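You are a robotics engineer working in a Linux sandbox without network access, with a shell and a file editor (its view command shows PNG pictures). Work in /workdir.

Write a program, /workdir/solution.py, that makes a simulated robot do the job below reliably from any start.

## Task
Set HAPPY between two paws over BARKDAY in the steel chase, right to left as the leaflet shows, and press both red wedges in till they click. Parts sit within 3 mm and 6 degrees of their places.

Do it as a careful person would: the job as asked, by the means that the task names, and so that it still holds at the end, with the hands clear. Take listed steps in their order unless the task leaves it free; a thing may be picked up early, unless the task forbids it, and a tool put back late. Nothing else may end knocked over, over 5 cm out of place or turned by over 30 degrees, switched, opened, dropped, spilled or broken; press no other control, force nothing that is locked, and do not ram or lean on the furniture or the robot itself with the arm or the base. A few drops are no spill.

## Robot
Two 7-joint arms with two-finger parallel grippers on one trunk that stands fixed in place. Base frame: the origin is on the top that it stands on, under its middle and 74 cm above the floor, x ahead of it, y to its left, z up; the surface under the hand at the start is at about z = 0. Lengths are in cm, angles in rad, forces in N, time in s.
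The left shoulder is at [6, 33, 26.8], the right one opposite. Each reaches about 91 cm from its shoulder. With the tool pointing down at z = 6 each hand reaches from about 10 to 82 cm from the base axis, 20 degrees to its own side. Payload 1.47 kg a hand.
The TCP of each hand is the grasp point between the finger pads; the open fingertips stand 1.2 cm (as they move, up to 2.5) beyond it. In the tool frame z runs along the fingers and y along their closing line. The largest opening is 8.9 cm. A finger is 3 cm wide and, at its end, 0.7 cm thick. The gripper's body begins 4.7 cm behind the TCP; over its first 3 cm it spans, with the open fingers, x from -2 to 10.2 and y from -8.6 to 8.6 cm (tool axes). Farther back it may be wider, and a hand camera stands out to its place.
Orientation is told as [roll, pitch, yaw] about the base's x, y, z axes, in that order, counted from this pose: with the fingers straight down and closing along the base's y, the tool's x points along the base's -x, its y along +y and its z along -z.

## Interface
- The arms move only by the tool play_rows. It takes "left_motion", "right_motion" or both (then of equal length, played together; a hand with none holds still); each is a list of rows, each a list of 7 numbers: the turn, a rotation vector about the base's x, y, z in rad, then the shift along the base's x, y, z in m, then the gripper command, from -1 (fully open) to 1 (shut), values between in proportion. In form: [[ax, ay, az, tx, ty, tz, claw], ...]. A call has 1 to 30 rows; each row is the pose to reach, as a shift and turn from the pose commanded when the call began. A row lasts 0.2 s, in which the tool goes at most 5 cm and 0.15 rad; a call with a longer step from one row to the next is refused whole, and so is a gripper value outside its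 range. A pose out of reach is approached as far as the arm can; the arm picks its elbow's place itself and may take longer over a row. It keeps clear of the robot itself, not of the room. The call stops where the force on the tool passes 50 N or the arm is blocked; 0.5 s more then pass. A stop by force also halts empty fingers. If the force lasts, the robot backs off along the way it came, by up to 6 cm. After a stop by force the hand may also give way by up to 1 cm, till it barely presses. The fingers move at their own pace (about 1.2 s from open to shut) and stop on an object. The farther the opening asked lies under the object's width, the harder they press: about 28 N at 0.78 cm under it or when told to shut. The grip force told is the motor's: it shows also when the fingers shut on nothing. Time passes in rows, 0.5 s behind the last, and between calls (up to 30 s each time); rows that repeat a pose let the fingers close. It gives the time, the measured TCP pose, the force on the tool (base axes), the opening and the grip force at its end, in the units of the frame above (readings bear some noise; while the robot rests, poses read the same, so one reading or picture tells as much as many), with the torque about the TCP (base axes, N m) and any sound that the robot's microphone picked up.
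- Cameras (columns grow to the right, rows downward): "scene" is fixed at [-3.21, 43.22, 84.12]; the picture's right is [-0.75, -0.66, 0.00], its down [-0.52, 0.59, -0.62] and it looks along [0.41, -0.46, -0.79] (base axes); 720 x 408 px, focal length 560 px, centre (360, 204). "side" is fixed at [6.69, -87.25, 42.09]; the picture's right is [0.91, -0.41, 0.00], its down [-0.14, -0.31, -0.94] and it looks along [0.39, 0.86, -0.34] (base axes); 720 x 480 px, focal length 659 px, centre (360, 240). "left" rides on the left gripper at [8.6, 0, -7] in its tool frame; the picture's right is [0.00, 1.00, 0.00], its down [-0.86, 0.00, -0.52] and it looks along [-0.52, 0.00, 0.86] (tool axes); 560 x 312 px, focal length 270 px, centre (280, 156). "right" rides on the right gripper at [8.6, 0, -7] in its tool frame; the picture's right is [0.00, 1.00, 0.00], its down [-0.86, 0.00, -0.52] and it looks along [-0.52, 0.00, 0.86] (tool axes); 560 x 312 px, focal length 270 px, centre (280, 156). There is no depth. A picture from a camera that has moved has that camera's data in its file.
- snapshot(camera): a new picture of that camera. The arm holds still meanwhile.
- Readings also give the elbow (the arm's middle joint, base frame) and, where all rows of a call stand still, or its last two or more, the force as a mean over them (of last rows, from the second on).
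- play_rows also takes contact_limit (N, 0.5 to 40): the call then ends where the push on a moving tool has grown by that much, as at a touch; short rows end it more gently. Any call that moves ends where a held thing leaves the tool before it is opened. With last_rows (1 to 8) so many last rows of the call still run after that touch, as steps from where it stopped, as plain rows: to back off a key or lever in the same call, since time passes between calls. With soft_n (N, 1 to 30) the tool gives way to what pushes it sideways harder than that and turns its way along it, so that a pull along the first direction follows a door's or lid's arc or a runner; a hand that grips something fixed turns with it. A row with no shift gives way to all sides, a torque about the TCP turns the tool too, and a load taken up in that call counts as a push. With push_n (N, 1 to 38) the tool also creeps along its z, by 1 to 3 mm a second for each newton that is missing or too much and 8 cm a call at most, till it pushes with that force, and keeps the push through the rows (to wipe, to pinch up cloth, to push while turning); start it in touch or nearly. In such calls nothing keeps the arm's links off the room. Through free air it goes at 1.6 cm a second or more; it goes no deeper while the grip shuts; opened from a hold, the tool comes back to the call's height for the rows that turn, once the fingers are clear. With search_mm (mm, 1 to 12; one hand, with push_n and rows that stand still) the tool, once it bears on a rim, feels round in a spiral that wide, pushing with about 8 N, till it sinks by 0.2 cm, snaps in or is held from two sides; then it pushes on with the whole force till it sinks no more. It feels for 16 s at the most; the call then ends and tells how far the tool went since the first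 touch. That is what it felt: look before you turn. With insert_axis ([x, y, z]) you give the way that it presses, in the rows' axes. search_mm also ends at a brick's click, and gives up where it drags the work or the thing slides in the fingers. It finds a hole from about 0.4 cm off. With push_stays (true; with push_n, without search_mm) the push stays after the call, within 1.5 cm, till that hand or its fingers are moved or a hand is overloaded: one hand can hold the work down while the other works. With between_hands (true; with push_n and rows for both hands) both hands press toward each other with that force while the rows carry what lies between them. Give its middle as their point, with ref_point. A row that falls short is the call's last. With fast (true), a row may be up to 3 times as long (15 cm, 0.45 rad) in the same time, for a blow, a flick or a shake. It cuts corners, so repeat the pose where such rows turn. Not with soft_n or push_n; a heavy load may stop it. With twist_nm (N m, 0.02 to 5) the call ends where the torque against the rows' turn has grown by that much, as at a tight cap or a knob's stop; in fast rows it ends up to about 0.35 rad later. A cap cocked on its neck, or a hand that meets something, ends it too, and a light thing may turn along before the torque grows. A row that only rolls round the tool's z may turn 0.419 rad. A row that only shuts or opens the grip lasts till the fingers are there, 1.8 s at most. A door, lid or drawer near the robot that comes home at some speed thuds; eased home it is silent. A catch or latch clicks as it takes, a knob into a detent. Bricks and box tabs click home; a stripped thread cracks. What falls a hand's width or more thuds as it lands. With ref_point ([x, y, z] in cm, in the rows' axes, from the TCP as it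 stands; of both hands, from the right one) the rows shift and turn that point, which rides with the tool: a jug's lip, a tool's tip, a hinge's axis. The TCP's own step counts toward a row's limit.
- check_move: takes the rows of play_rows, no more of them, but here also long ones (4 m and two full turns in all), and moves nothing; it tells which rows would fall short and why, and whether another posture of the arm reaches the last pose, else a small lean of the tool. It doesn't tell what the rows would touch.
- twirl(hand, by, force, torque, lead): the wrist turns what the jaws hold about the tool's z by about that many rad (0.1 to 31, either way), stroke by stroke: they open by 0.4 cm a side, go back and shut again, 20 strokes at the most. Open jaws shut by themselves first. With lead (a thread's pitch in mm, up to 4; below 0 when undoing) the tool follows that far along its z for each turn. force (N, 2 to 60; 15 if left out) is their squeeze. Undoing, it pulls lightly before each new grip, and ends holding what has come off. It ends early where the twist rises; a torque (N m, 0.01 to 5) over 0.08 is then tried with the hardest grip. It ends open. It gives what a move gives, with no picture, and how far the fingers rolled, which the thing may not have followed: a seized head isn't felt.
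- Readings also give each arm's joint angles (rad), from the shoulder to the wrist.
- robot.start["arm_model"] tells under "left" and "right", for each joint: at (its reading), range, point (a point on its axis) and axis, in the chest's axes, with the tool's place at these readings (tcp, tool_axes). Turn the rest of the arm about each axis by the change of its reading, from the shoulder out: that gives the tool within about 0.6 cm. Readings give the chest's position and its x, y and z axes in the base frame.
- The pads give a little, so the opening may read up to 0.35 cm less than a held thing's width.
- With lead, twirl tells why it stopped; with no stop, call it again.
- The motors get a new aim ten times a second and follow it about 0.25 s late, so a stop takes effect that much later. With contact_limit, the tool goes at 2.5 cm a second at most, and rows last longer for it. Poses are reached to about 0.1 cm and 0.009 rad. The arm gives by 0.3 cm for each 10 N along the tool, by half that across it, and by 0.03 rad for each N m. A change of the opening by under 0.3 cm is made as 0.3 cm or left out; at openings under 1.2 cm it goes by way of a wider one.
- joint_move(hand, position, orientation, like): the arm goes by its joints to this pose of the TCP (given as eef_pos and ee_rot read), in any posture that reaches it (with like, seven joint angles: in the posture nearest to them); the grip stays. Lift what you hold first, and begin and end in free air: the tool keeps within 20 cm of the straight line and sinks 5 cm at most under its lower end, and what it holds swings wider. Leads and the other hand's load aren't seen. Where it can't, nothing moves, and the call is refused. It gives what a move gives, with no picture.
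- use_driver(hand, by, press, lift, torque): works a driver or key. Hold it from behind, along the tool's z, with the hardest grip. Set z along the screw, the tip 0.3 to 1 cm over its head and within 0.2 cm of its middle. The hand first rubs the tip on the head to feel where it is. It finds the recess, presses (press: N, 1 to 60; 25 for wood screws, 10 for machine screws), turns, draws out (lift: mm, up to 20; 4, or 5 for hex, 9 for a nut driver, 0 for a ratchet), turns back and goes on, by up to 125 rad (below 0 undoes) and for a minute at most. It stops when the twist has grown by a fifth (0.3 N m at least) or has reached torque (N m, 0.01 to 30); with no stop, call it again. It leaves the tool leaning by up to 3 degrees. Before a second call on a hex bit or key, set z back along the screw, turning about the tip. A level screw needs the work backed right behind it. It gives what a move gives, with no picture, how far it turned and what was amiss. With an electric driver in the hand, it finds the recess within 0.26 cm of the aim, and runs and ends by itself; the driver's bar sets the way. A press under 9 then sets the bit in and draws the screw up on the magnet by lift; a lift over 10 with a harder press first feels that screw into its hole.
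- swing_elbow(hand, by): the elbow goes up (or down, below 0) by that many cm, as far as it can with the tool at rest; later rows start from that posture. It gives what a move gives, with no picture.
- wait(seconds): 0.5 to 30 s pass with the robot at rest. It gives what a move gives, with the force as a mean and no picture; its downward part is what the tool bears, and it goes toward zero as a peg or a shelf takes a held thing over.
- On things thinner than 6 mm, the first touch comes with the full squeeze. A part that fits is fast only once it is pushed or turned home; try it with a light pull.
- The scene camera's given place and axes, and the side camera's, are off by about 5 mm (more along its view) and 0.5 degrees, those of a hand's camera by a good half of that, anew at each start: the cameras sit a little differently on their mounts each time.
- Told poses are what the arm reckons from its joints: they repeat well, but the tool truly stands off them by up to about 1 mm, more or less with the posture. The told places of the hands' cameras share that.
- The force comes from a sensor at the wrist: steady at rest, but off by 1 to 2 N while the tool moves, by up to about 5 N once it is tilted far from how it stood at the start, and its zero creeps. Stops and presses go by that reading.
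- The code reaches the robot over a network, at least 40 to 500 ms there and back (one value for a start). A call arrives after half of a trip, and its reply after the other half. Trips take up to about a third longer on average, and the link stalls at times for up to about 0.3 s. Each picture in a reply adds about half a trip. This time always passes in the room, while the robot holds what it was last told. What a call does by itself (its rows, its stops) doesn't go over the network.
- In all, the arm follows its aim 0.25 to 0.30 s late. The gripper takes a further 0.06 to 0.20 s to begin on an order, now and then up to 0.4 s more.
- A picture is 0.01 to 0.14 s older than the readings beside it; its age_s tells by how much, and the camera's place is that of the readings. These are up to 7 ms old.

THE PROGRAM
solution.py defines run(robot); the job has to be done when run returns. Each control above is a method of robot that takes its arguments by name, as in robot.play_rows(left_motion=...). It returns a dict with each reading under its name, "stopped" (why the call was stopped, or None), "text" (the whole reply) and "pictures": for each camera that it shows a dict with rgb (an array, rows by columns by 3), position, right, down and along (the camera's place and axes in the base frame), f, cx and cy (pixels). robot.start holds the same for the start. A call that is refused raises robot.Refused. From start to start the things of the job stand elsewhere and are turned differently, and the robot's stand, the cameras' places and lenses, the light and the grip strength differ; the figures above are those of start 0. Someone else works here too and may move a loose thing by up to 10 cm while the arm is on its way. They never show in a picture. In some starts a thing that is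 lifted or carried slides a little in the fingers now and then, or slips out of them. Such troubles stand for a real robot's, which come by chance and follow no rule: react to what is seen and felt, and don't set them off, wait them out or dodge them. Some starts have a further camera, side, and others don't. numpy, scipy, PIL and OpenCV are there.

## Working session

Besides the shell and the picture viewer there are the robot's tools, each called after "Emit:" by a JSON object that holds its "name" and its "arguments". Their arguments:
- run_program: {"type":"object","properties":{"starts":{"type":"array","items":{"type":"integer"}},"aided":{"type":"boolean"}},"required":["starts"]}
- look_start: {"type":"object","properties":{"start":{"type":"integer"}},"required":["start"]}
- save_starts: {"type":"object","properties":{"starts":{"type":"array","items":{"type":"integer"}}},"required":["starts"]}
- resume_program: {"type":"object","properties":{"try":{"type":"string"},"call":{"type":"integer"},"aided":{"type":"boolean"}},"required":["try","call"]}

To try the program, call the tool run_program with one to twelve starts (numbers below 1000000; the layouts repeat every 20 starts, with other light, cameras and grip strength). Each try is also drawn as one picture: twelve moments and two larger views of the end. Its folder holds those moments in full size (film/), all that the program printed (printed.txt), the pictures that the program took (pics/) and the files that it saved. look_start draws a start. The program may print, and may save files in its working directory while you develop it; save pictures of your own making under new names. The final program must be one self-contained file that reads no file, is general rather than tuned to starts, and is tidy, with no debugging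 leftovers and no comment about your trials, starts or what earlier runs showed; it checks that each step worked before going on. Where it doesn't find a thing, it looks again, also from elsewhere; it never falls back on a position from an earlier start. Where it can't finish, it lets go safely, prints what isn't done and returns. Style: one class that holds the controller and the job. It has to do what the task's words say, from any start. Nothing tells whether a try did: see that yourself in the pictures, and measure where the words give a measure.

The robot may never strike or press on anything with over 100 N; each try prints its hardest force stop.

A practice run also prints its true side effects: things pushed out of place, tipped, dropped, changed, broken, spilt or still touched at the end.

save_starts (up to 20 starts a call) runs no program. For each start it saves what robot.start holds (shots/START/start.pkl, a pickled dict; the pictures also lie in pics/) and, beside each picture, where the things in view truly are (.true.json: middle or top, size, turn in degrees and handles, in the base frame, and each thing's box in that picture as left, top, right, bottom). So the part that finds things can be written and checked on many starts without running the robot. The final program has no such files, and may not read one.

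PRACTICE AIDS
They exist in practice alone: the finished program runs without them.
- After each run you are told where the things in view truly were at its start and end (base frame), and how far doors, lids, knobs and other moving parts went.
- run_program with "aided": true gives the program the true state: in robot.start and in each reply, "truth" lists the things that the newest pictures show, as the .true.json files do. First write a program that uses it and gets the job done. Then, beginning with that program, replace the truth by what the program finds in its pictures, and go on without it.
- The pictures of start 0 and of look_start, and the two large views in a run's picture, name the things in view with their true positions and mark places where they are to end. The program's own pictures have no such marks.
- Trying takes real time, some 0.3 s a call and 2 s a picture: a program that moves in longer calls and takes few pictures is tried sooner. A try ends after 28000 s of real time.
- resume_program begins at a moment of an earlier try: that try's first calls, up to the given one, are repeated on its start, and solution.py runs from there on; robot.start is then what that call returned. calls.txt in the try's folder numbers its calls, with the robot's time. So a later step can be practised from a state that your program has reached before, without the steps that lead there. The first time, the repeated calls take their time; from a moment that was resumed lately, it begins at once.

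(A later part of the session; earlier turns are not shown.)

View /workdir/runs/011_start12/film.png

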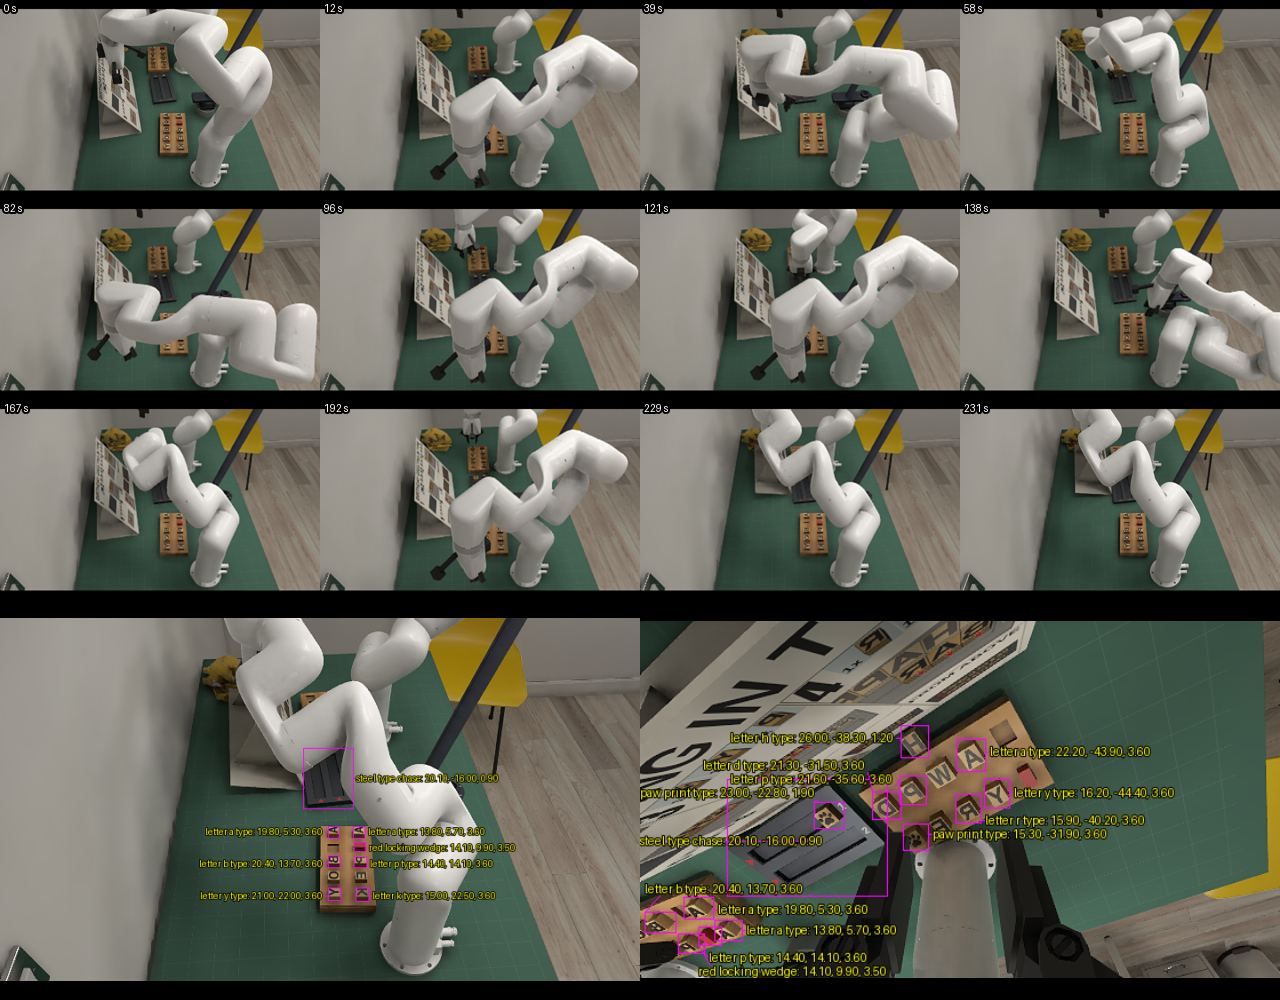

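```bash
cd /workdir; ls; ls dev runs | head -80; wc -l dev/main.py; sed -n 1,420p dev/main.py
```

```text
dev
pics
runs
shots
solution.py
start0
tmp
dev:
b1.py
b2.py
b3.py
base.py
dbg.py
ex1.py
ex2.py
ex3.py
ex4.py
ex5.py
ex6.py
ex7.py
kin.py
main.py
model.py
mont.py
mot.py
off.py
pk.py
truth.py
vis.py

runs:
002_start13
003_start0
004_start0
005_start0
006_start0
007_start0
008_start0
008_start1
008_start10
008_start15
008_start2
008_start9
009_start13
010_start12
011_start1
011_start12
011_start17
011_start2
011_start3
011_start5
1007 dev/main.py
"""Sets HAPPY between two paws over BARKDAY in the steel chase and locks both lines.

Lengths are in cm and a pose is a 4 x 4 matrix in the base frame.
Hand frame: at the TCP, z up the wrist, the fingers close along y, the camera is at -x.
Piece frame: in its middle, z out of its face, y toward the head of the letter.
Chase frame: on the mat under its middle, x toward the digits, y toward line 1.
"""
from itertools import product
from types import SimpleNamespace as Record

import cv2
import numpy as np
from scipy.optimize import least_squares
from scipy.spatial.transform import Rotation

PAW, WEDGE = "paw", "wedge"
LINES = ((PAW, *"HAPPY", PAW), tuple("BARKDAY"))

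# Width of each sort, and the outline of its mirrored face in hundredths of a cm.
SORTS = {
    "A": (2.2, "-96,-105 -52,-105 -36,-53 36,-53 52,-105 96,-105 26,105 -26,105; -23,-16 0,58 23,-16"),
    "B": (2.0, "87,105 -25,105 -46,99 -64,86 -74,67 -74,40 -69,24 -54,6 -79,-14 -87,-38 -84,-67 -70,-86"
               " -47,-99 -26,-105 87,-105; -41,-27 -33,-18 -14,-11 45,-11 45,-70 -16,-70 -35,-62 -42,-51;"
               " 44,69 44,24 -14,24 -29,36 -31,54 -21,67"),
    "D": (2.1, "-48,90 -77,62 -90,27 -91,-21 -79,-59 -57,-84 -25,-101 12,-105 94,-105 94,105 3,105 -21,102;"
               " 48,69 48,-69 8,-69 -20,-59 -34,-44 -44,-19 -45,17 -39,41 -27,56 -10,66 6,69"),
    "E": (1.9, "80,105 -76,105 -76,68 35,68 35,20 -66,20 -66,-17 35,-17 35,-68 -80,-68 -80,-105 80,-105"),
    "F": (1.8, "79,105 -77,105 -77,69 33,69 33,6 -74,6 -74,-30 33,-30 33,-105 79,-105"),
    "H": (2.1, "-90,-105 -45,-105 -45,-14 45,-14 45,-105 90,-105 90,105 45,105 45,25 -45,25 -45,105 -90,105"),
    "K": (2.2, "-96,-105 -44,-105 27,-14 51,-30 51,-105 95,-105 95,105 51,105 51,10 -41,105 -88,105 -8,18"),
    "O": (2.2, "97,0 86,54 50,93 0,105 -50,93 -86,54 -97,0 -86,-54 -50,-93 0,-105 50,-93 86,-54;"
               " 55,0 41,51 0,71 -41,51 -55,0 -41,-51 0,-71 41,-51"),
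    "P": (1.9, "-61,92 -77,75 -84,52 -82,16 -69,-9 -55,-22 -36,-31 39,-33 39,-105 84,-105 84,105 -16,105"
               " -41,102; -32,55 -14,67 38,67 38,6 -4,6 -24,11 -36,30"),
    "R": (2.0, "91,105 -30,105 -54,95 -71,81 -83,51 -79,18 -72,4 -61,-7 -44,-20 -90,-105 -43,-105 5,-28"
               " 47,-28 47,-105 91,-105; -31,56 -16,66 46,66 46,12 -14,12 -28,19 -34,31"),
    "W": (2.7, "-121,105 -77,-105 -31,-105 0,35 31,-105 77,-105 121,105 83,105 52,-40 21,105 -21,105"
               " -52,-40 -83,105"),
    "Y": (2.1, "-92,105 -22,-18 -22,-105 22,-105 22,-18 92,105 47,105 0,25 -47,105"),
    PAW: (2.3, "-69,-68 -57,-88 -40,-96 0,-86 40,-96 57,-88 69,-68 67,-52 50,-24 22,3 0,10 -22,3 -50,-24"
               " -67,-52; -97,40 -102,31 -100,7 -84,-14 -66,-17 -56,-5 -58,21 -72,40 -86,45;"
               " 97,40 102,31 100,7 84,-14 66,-17 56,-5 58,21 72,40 86,45;"
               " -39,95 -51,80 -51,56 -39,34 -24,31 -15,37 -7,55 -13,82 -29,96;"
               " 39,95 51,80 51,56 39,34 24,31 15,37 7,55 13,82 29,96"),
    WEDGE: (1.4, "-70,-126 70,-126 70,126 -70,126"),
}
DEPTH, TYPE_HEIGHT, WEDGE_HEIGHT, RELIEF = 2.52, 2.33, 2.1, 0.15

CASE_HALF, CASE_TOP, POCKET_FLOOR = (10.8, 6.0), 3.0, 2.4
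CHASE_HALF, CHASE_TOP, CHANNEL_FLOOR = (10.02, 5.82), 1.72, 0.7
CHANNEL_END, CHANNEL_Y = 8.15, (2.4, -2.4)
MARK_X = 9.2
ARROW = "-45,-70 56,-2 -45,66"
DIGITS = ("10,55 -14,54 -40,34 -38,20 -13,29 -13,-38 -40,-40 -40,-57 37,-57 37,-40 13,-38",
          "21,50 9,54 -16,53 -36,37 -37,21 -18,21 -2,35 11,23 8,13 -38,-36 -40,-57 38,-58 38,-38 -6,-34"
          " 25,-4 35,13 35,34")

SIDE = {"left": 1, "right": -1}
FULL_OPENING, FINGERTIP, FINGER_HALF_WIDTH = 8.9, 2.45, 1.5
CAMERA_IN_HAND = np.array([-8.6, 0.0, 7.0])
SIDE_STIFFNESS = 18.0  # N per cm
GRIP_ABOVE_FOOT = 1.22  # keeps the fingertips just over the chase when a piece stands in it
CARRY_HEIGHT = 10.5
ATTEMPTS = 8

# How far a fit may move a pose, in the order of the arguments of frame().
ON_A_LEVEL = (1.0, 1.0, 0, 0.3, 0, 0)
ROUGHLY_LEVEL = (1.0, 1.0, 0.4, 0.3, 0.02, 0.02)

# The map of the table: its middle, half its size, and cells per cm.
MAP_CENTRE, MAP_HALF, MAP_SCALE = (32.0, 0.0), (42, 80), 1


def frame(x=0.0, y=0.0, z=0.0, yaw=0.0, pitch=0.0, roll=0.0):
    pose = np.eye(4)
    pose[:3, :3] = Rotation.from_euler("xyz", [roll, pitch, yaw]).as_matrix()
    pose[:3, 3] = x, y, z
    return pose


def apply(pose, points):
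    return np.asarray(points) @ pose[:3, :3].T + pose[:3, 3]


def heading(pose):
    return np.arctan2(pose[1, 0] - pose[0, 1], pose[0, 0] + pose[1, 1])


def turn(a, b):
    """The rotation vector that takes pose a to pose b."""
    return Rotation.from_matrix(b[:3, :3] @ a[:3, :3].T).as_rotvec()


def apart(a, b):
    """Distance and angle between two poses."""
    return np.linalg.norm(b[:3, 3] - a[:3, 3]), np.linalg.norm(turn(a, b))


def wrap(angle):
    return (angle + np.pi) % (2 * np.pi) - np.pi


class Typesetter:
    """Finds the chase and the type, sets the two lines and locks them."""

    def __init__(self, robot):
        self.robot = robot
        self.state = robot.start
        self.arms = {hand: self.arm_model(hand) for hand in SIDE}
        self.hand = "left"
        self.load = None
        self.clicked = False

        self.faces = {name: self.face_model(name) for name in SORTS}
        self.chase_outline = self.chase_model()
        self.mounts = {}
        self.mat_seen = np.zeros((2 * MAP_HALF[1] * MAP_SCALE, 2 * MAP_HALF[0] * MAP_SCALE), bool)
        self.terrain = np.zeros(self.mat_seen.shape)
        self.chase = None
        self.cases = []
        self.stock = []
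        self.slots = self.lay_out()

    # ------------------------------------------------------------------ the things

    @staticmethod
    def half_size(name):
        return np.array([SORTS[name][0], DEPTH, WEDGE_HEIGHT if name == WEDGE else TYPE_HEIGHT]) / 2

    def lay_out(self):
        """The places in the chase, in the order in which the leaflet fills them."""
        letters, wedges = [], []
        for y, names in zip(CHANNEL_Y, LINES):
            edge, before = CHANNEL_END, None
            for name in (*names, WEDGE):
                half = self.half_size(name)
                x = (edge - CHANNEL_END) / 2 if name == WEDGE else edge - half[0]
                slot = Record(name=name, half=half, place=frame(x, y, CHANNEL_FLOOR + half[2]),
                              before=before, seen=None, locked=False)
                (wedges if name == WEDGE else letters).append(slot)
                edge, before = edge - 2 * half[0], slot
        return letters + wedges

    @staticmethod
    def polygons(text, x=0.0, y=0.0):
        return [np.array([point.split(",") for point in part.split()], float) / 100 + [x, y]
                for part in text.split(";")]

    @staticmethod
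    def rectangle(x, y):
        return [np.array([[-x, -y], [x, -y], [x, y], [-x, y]], float)]

    @staticmethod
    def stencil(polygons, half, scale):
        """The polygons drawn with smooth edges on the grid that flatten() uses."""
        size = np.round(2 * np.array(half) * scale).astype(int)
        fine = np.zeros(size[::-1] * 4, np.uint8)
        cv2.fillPoly(fine, [np.round(p * scale * 4 + size * 2 - 0.5).astype(np.int32) for p in polygons], 255)
        return cv2.resize(fine, tuple(size), interpolation=cv2.INTER_AREA).astype(np.float32) / 255

    @staticmethod
    def outline(polygons, z, layer, wall, step=0.15):
        """Points and outward normals round a shape that is brighter than its ground in a picture layer.

        wall is the height of its sides where they look like its top, else None.
        """
        points, normals = [], []
        for polygon in polygons:
            corners = polygon.astype(np.float32)
            hole = any(cv2.pointPolygonTest(other.astype(np.float32), tuple(map(float, polygon[0])), False) > 0
                       for other in polygons if other is not polygon)
            sign = np.sign(cv2.contourArea(corners, True)) * (-1 if hole else 1)
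            for a, b in zip(polygon, np.roll(polygon, -1, axis=0)):
                length = np.linalg.norm(b - a)
                count = max(1, round(length / step))
                points += [[*(a + (b - a) * (k + 0.5) / count), z] for k in range(count)]
                normals += [[sign * (b - a)[1] / length, -sign * (b - a)[0] / length, 0.0]] * count
        return Record(points=np.array(points), normals=np.array(normals), layer=layer, wall=wall)

    def face_model(self, name):
        polygons, half = self.polygons(SORTS[name][1]), self.half_size(name)
        if name == WEDGE:
            return Record(polygons=polygons, layer="red", window=half[:2] + 0.7,
                          outline=self.outline(polygons, half[2], "rose", None))
        return Record(polygons=polygons, layer="ink", window=half[:2],
                      outline=self.outline(polygons, half[2], "ink", RELIEF))

    def chase_model(self):
        """Outlines of the chase: its rim first, then the two arrows and the two digits."""
        rim = self.outline(self.rectangle(*CHASE_HALF), CHASE_TOP, "rose", None, step=0.4)
        arrows = [self.outline(self.polygons(ARROW, -MARK_X, y), CHASE_TOP, "rose", 0) for y in CHANNEL_Y]
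        digits = [self.outline(self.polygons(digit, MARK_X, y), CHASE_TOP, "light", 0)
                  for digit, y in zip(DIGITS, CHANNEL_Y)]
        return [rim, *arrows, *digits]

    # ------------------------------------------------------------------ pictures

    def look(self, camera=None):
        camera = camera or self.hand
        return self.develop(camera, self.robot.snapshot(camera=camera)["pictures"][camera])

    def develop(self, camera, picture):
        """A picture with its camera's pose and its colour layers."""
        told = frame(*picture["position"])
        axes = np.array([picture["right"], picture["down"], picture["along"]]).T
        told[:3, :3] = Rotation.from_matrix(axes).as_matrix()
        red, green, blue = cv2.split(cv2.GaussianBlur(picture["rgb"].astype(np.float32), (0, 0), 0.6))
        rose, total = red + blue - 2 * green, red + green + blue + 20
        rosy, warm = rose / total, (red - blue) / total
        layers = {
            "ink": 0.5 * blue - red,
            "light": green,
            "rose": rose,
            "red": np.clip((rosy - 0.1) / 0.12, 0, 1),
            "mat": (rosy < -0.08) & (warm < 0.08),
            "wood": (np.abs(rosy) < 0.08) & (warm > 0.11),
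            "steel": (np.abs(rosy) < 0.08) & (warm < 0.07),
            "speck": np.clip(green / (cv2.GaussianBlur(green, (0, 0), 6) + 10) - 1.1, 0, 0.5) * 2,
        }
        view = Record(told=told, pose=told @ self.mounts.get(camera, np.eye(4)), f=picture["f"],
                      centre=np.array([picture["cx"], picture["cy"]]) - 0.5,
                      layers={name: layer.astype(np.float32) for name, layer in layers.items()})
        view.layers["open"] = self.open_part(view, camera, red.shape)
        return view

    def open_part(self, view, camera, shape):
        """1 where the picture is not covered by the camera's own fingers."""
        free = np.ones(shape, np.float32)
        if camera in SIDE:
            opening = self.state[f"{camera}_opening"]
            tip = FINGERTIP + 0.15 if opening < 7 else 1.5
            for side in (1, -1):
                finger = [[x, side * (opening / 2 + y), z] for x in (-1.7, 1.7)
                          for y, z in ((-0.15, -tip), (1.0, -tip), (-0.15, 5), (3.4, 5))]
                pixels = self.project(view, apply(self.measured(camera), finger))
                cv2.fillConvexPoly(free, cv2.convexHull(np.round(pixels).astype(np.int32)), 0)
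        return free

    @staticmethod
    def project(view, points, camera=None):
        camera = view.pose if camera is None else camera
        local = (points - camera[:3, 3]) @ camera[:3, :3]
        return view.f * local[..., :2] / np.maximum(local[..., 2:], 0.01) + view.centre

    def flatten(self, view, plane, half, scale, *layers):
        """Picture layers as they would lie in the x-y plane of a pose, zero where they are not seen."""
        xs, ys = ((np.arange(n) + 0.5 - n / 2) / scale for n in np.round(2 * np.array(half) * scale))
        grid = np.dstack([*np.meshgrid(xs, ys), np.zeros((len(ys), len(xs)))])
        pixels = np.clip(self.project(view, apply(plane, grid)), -9, 9999).astype(np.float32)
        seen = cv2.remap(view.layers["open"], pixels, None, cv2.INTER_NEAREST)
        return [seen * cv2.remap(view.layers[name], pixels, None, cv2.INTER_LINEAR) for name in layers]

    def find_edges(self, view, pose, outline, reach):
        """For the points of an outline that the view can show: where their edge lies in the picture."""
        points, normals = outline.points.copy(), outline.normals @ pose[:3, :3].T
        facing = np.sum((view.pose[:3, 3] - apply(pose, points)) * normals, axis=1) > 0
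        points[facing, 2] -= outline.wall or 0
        world = apply(pose, points)
        pixels = self.project(view, world)
        along = self.project(view, world + 0.05 * np.cross(normals, pose[:3, 2])) - pixels
        along /= np.linalg.norm(along, axis=1, keepdims=True) + 1e-9
        across = along[:, ::-1] * [1, -1]
        across *= np.sign(np.sum((self.project(view, world + 0.05 * normals) - pixels) * across, axis=1))[:, None]

        steps = np.arange(-reach - 1.5, reach + 1.6, 0.5)
        probes = np.clip(pixels[:, None] + steps[:, None] * across[:, None], -9, 9999)
        shown = cv2.remap(view.layers["open"], probes.astype(np.float32), None, cv2.INTER_NEAREST).min(axis=1) > 0
        if outline.wall is None:
            shown &= ~facing
        profile = np.mean([cv2.remap(view.layers[outline.layer], (probes + k * along[:, None]).astype(np.float32),
                                     None, cv2.INTER_CUBIC) for k in (-1.2, -0.4, 0.4, 1.2)], axis=0)
        fall = profile[:, :-2] - profile[:, 2:]
        rows, best = np.arange(len(fall)), fall[:, 1:-1].argmax(axis=1) + 1
        before, peak, after = (fall[rows, best + k] for k in (-1, 0, 1))
        offset = steps[best + 1] + 0.25 * (before - after) / np.minimum(before - 2 * peak + after, -1e-6)
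        found = shown & (peak >= np.maximum(before, after)) & (peak > 4)
        return Record(points=points[found], pixels=(pixels + offset[:, None] * across)[found],
                      across=across[found], shown=int(shown.sum()), hits=int((found & (np.abs(offset) < 1)).sum()))

    def misfit(self, view, pose, edges, camera=None):
        """How far each edge lies from its outline point, in pixels, with strays weighted down."""
        gaps = np.concatenate([np.sum((self.project(view, apply(pose, e.points), camera) - e.pixels) * e.across, 1)
                               for e in edges])
        return gaps / (1 + (gaps / 0.5) ** 2) ** 0.35

    def fit(self, view, pose, outlines, reaches=(3, 2, 1.5), slack=ON_A_LEVEL):
        """Moves a pose till its outlines lie on the picture's edges, within the slack of each way to move."""
        ways = np.diag(slack)[:, np.flatnonzero(slack)]
        start, values = pose, np.zeros(ways.shape[1])
        for reach in reaches:
            edges = [self.find_edges(view, pose, outline, reach) for outline in outlines]
            values = least_squares(lambda v: np.r_[self.misfit(view, start @ frame(*ways @ v), edges), v],
                                   values, max_nfev=20).x
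            pose = start @ frame(*ways @ values)
        return pose, [self.find_edges(view, pose, outline, 2) for outline in outlines]

    # ------------------------------------------------------------------ finding things

    def match(self, views, plane, half, patterns, yaws, scale=3):
        """Best fit of a pattern of layers per map cell: its score and its yaw.

        patterns: (weight of each layer, polygons where they count for it, polygons where against it).
        """
        score = []
        seen = np.maximum(sum(self.flatten(view, plane, half, scale, "open")[0] for view in views), 1)
        maps = [sum(weight * self.flatten(view, plane, half, scale, layer)[0]
                    for view in views for layer, weight in weights.items()) / seen for weights, _, _ in patterns]
        for yaw in yaws:
            spin, total = frame(yaw=yaw)[:2, :2], 0
            for image, (_, inside, outside) in zip(maps, patterns):
                masks = [self.stencil([p @ spin.T for p in part], [14.5] * 2, scale) for part in (inside, outside)]
                kernel = masks[0] / masks[0].sum() - masks[1] / masks[1].sum()
                total = total + cv2.filter2D(image, -1, kernel, borderType=cv2.BORDER_CONSTANT)
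            score.append(total)
        score, best = np.max(score, axis=0), np.argmax(score, axis=0)

        found = []
        for _ in range(3):
            row, column = np.unravel_index(score.argmax(), score.shape)
            x, y = (np.array([column, row]) + 0.5) / scale - half
            pose = plane @ frame(x, y, -plane[2, 3], yaws[best[row, column]])
            found.append(Record(score=float(score[row, column]), pose=pose))
            cv2.circle(score, (int(column), int(row)), 11 * scale, -9, -1)
        return found

    def border(self, half):
        """The strips just inside and just outside a rectangle."""
        inner, edge, outer = (self.rectangle(half[0] + k, half[1] + k) for k in (-1.5, 0, 1.5))
        return inner + edge, edge + outer

    def match_chase(self, views, plane, half):
        def marks(x):
            spots = [self.rectangle(0.5, 0.6)[0] + [x, y] for y in CHANNEL_Y]
            return spots, [self.rectangle(0.5, 1.0)[0] + [x, 0]]

        patterns = [({"steel": 0.5, "mat": -0.5}, *self.border(CHASE_HALF)),
                    ({"red": 0.6}, *marks(-MARK_X)), ({"speck": 0.6}, *marks(MARK_X))]
        level = plane @ frame(z=CHASE_TOP - plane[2, 3])
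        return self.match(views, level, half, patterns, np.radians(np.arange(0, 360, 3)))[0]

    def match_cases(self, views):
        patterns = [({"wood": 1.0}, *self.border(CASE_HALF))]
        found = self.match(views, frame(*MAP_CENTRE, CASE_TOP), MAP_HALF, patterns, np.radians(np.arange(-180, 0, 3)))
        return sorted((case.pose for case in found[:2] if case.score > 0.45), key=lambda pose: -pose[1, 3])

    def fit_chase(self, view, guess, slack=ON_A_LEVEL):
        """The chase's pose if the view shows its rim and a mark near the guess, else None."""
        pose, (rim, *marks) = self.fit(view, guess, self.chase_outline, (6, 4, 2.5, 1.5), slack)
        marked = any(mark.shown > 15 and mark.hits > 0.6 * mark.shown for mark in marks)
        return pose if marked and rim.hits > max(25, 0.4 * rim.shown) else None

    def spot_chase(self, view, guess, slack=ON_A_LEVEL):
        """The chase's pose from one view, also if it no longer stands at the guess."""
        pose = self.fit_chase(view, guess, slack)
        if pose is None:
            pose = self.fit_chase(view, self.match_chase([view], guess, (28, 28)).pose, slack)
        return pose

    def read(self, view, plane, half, yaws, scale=12):
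        """The pieces that stand face up on a plane, within half of its origin and at one of the yaws."""
        half = np.array(half) + 2.0
        hits = []
        for wedges in (False, True):
            height = WEDGE_HEIGHT - 0.5 if wedges else TYPE_HEIGHT - RELIEF / 2
            stamps = {name: self.stencil(face.polygons, face.window, scale)
                      for name, face in self.faces.items() if (name == WEDGE) == wedges}
            for yaw in yaws:
                level = plane @ frame(z=height, yaw=yaw)
                span = np.abs(frame(yaw=yaw)[:2, :2]) @ half
                image, seen = self.flatten(view, level, span, scale, "red" if wedges else "ink", "open")
                for name, stamp in stamps.items():
                    score = cv2.matchTemplate(image, stamp, cv2.TM_CCOEFF_NORMED)
                    contrast = cv2.matchTemplate(image, stamp, cv2.TM_CCOEFF) / (stamp.var() * stamp.size)
                    shown = cv2.matchTemplate(seen, np.ones_like(stamp), cv2.TM_CCORR) / stamp.size
                    score[(contrast < (0.4 if wedges else 12)) | (shown < (0.8 if wedges else 0.97))] = 0
                    peaks = (score > (0.5 if wedges else 0.62)) & (score == cv2.dilate(score, np.ones((scale, scale))))
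                    for row, column in zip(*np.nonzero(peaks)):
                        x, y = (np.array([column, row]) - (np.array(score.shape[::-1]) - 1) / 2) / scale
                        pose = level @ frame(x, y, self.half_size(name)[2] - height)
                        hits.append(Record(name=name, half=self.half_size(name), pose=pose, score=score[row, column]))
        pieces = []
        for hit in sorted(hits, key=lambda hit: -hit.score):
            if all(apart(hit.pose, piece.pose)[0] > 1.4 for piece in pieces):
                pieces.append(hit)
        for piece in pieces:
            piece.pose, (edges,) = self.fit(view, piece.pose, [self.faces[piece.name].outline])
            piece.fit = edges.hits / max(edges.shown, 1)
        return [piece for piece in pieces if piece.fit > 0.6]

    def spot(self, view, piece, pose, within=1.0):
        """The piece that the view shows standing near a pose, or None."""
        foot = pose @ frame(z=-piece.half[2])
        found = self.read(view, foot, (within, within), np.radians([-8, -4, 0, 4, 8]), scale=16)
        found = [other for other in found if apart(other.pose, pose)[0] < within]
        return found[0] if found else None

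    # ------------------------------------------------------------------ the arms

    def arm_model(self, hand):
        model, chest = self.robot.start["arm_model"][hand], self.robot.start["chest position"]
        tool = frame(*np.add(model["tcp"], chest))
        tool[:3, :3] = np.array(model["tool_axes"]).T * [-1, 1, -1]
        points, axes = np.add(model["point"], chest), np.array(model["axis"])
        return Record(points=points, axes=axes / np.linalg.norm(axes, axis=1, keepdims=True), tool=tool,
                      angles=np.array(model["at"]), limits=np.array(model["range"]), column=points[0, :2],
                      aim=self.measured(hand), opening=FULL_OPENING)

    def measured(self, hand=None):
        hand = hand or self.hand
        return frame(*self.state[f"{hand}_eef_pos"], *self.state[f"{hand}_ee_rot"][::-1])

    @property
    def arm(self):
        return self.arms[self.hand]

    @property
    def force(self):
        return np.array(self.state[f"{self.hand}_ft_force"])

    def polar(self, hand, pose):
```

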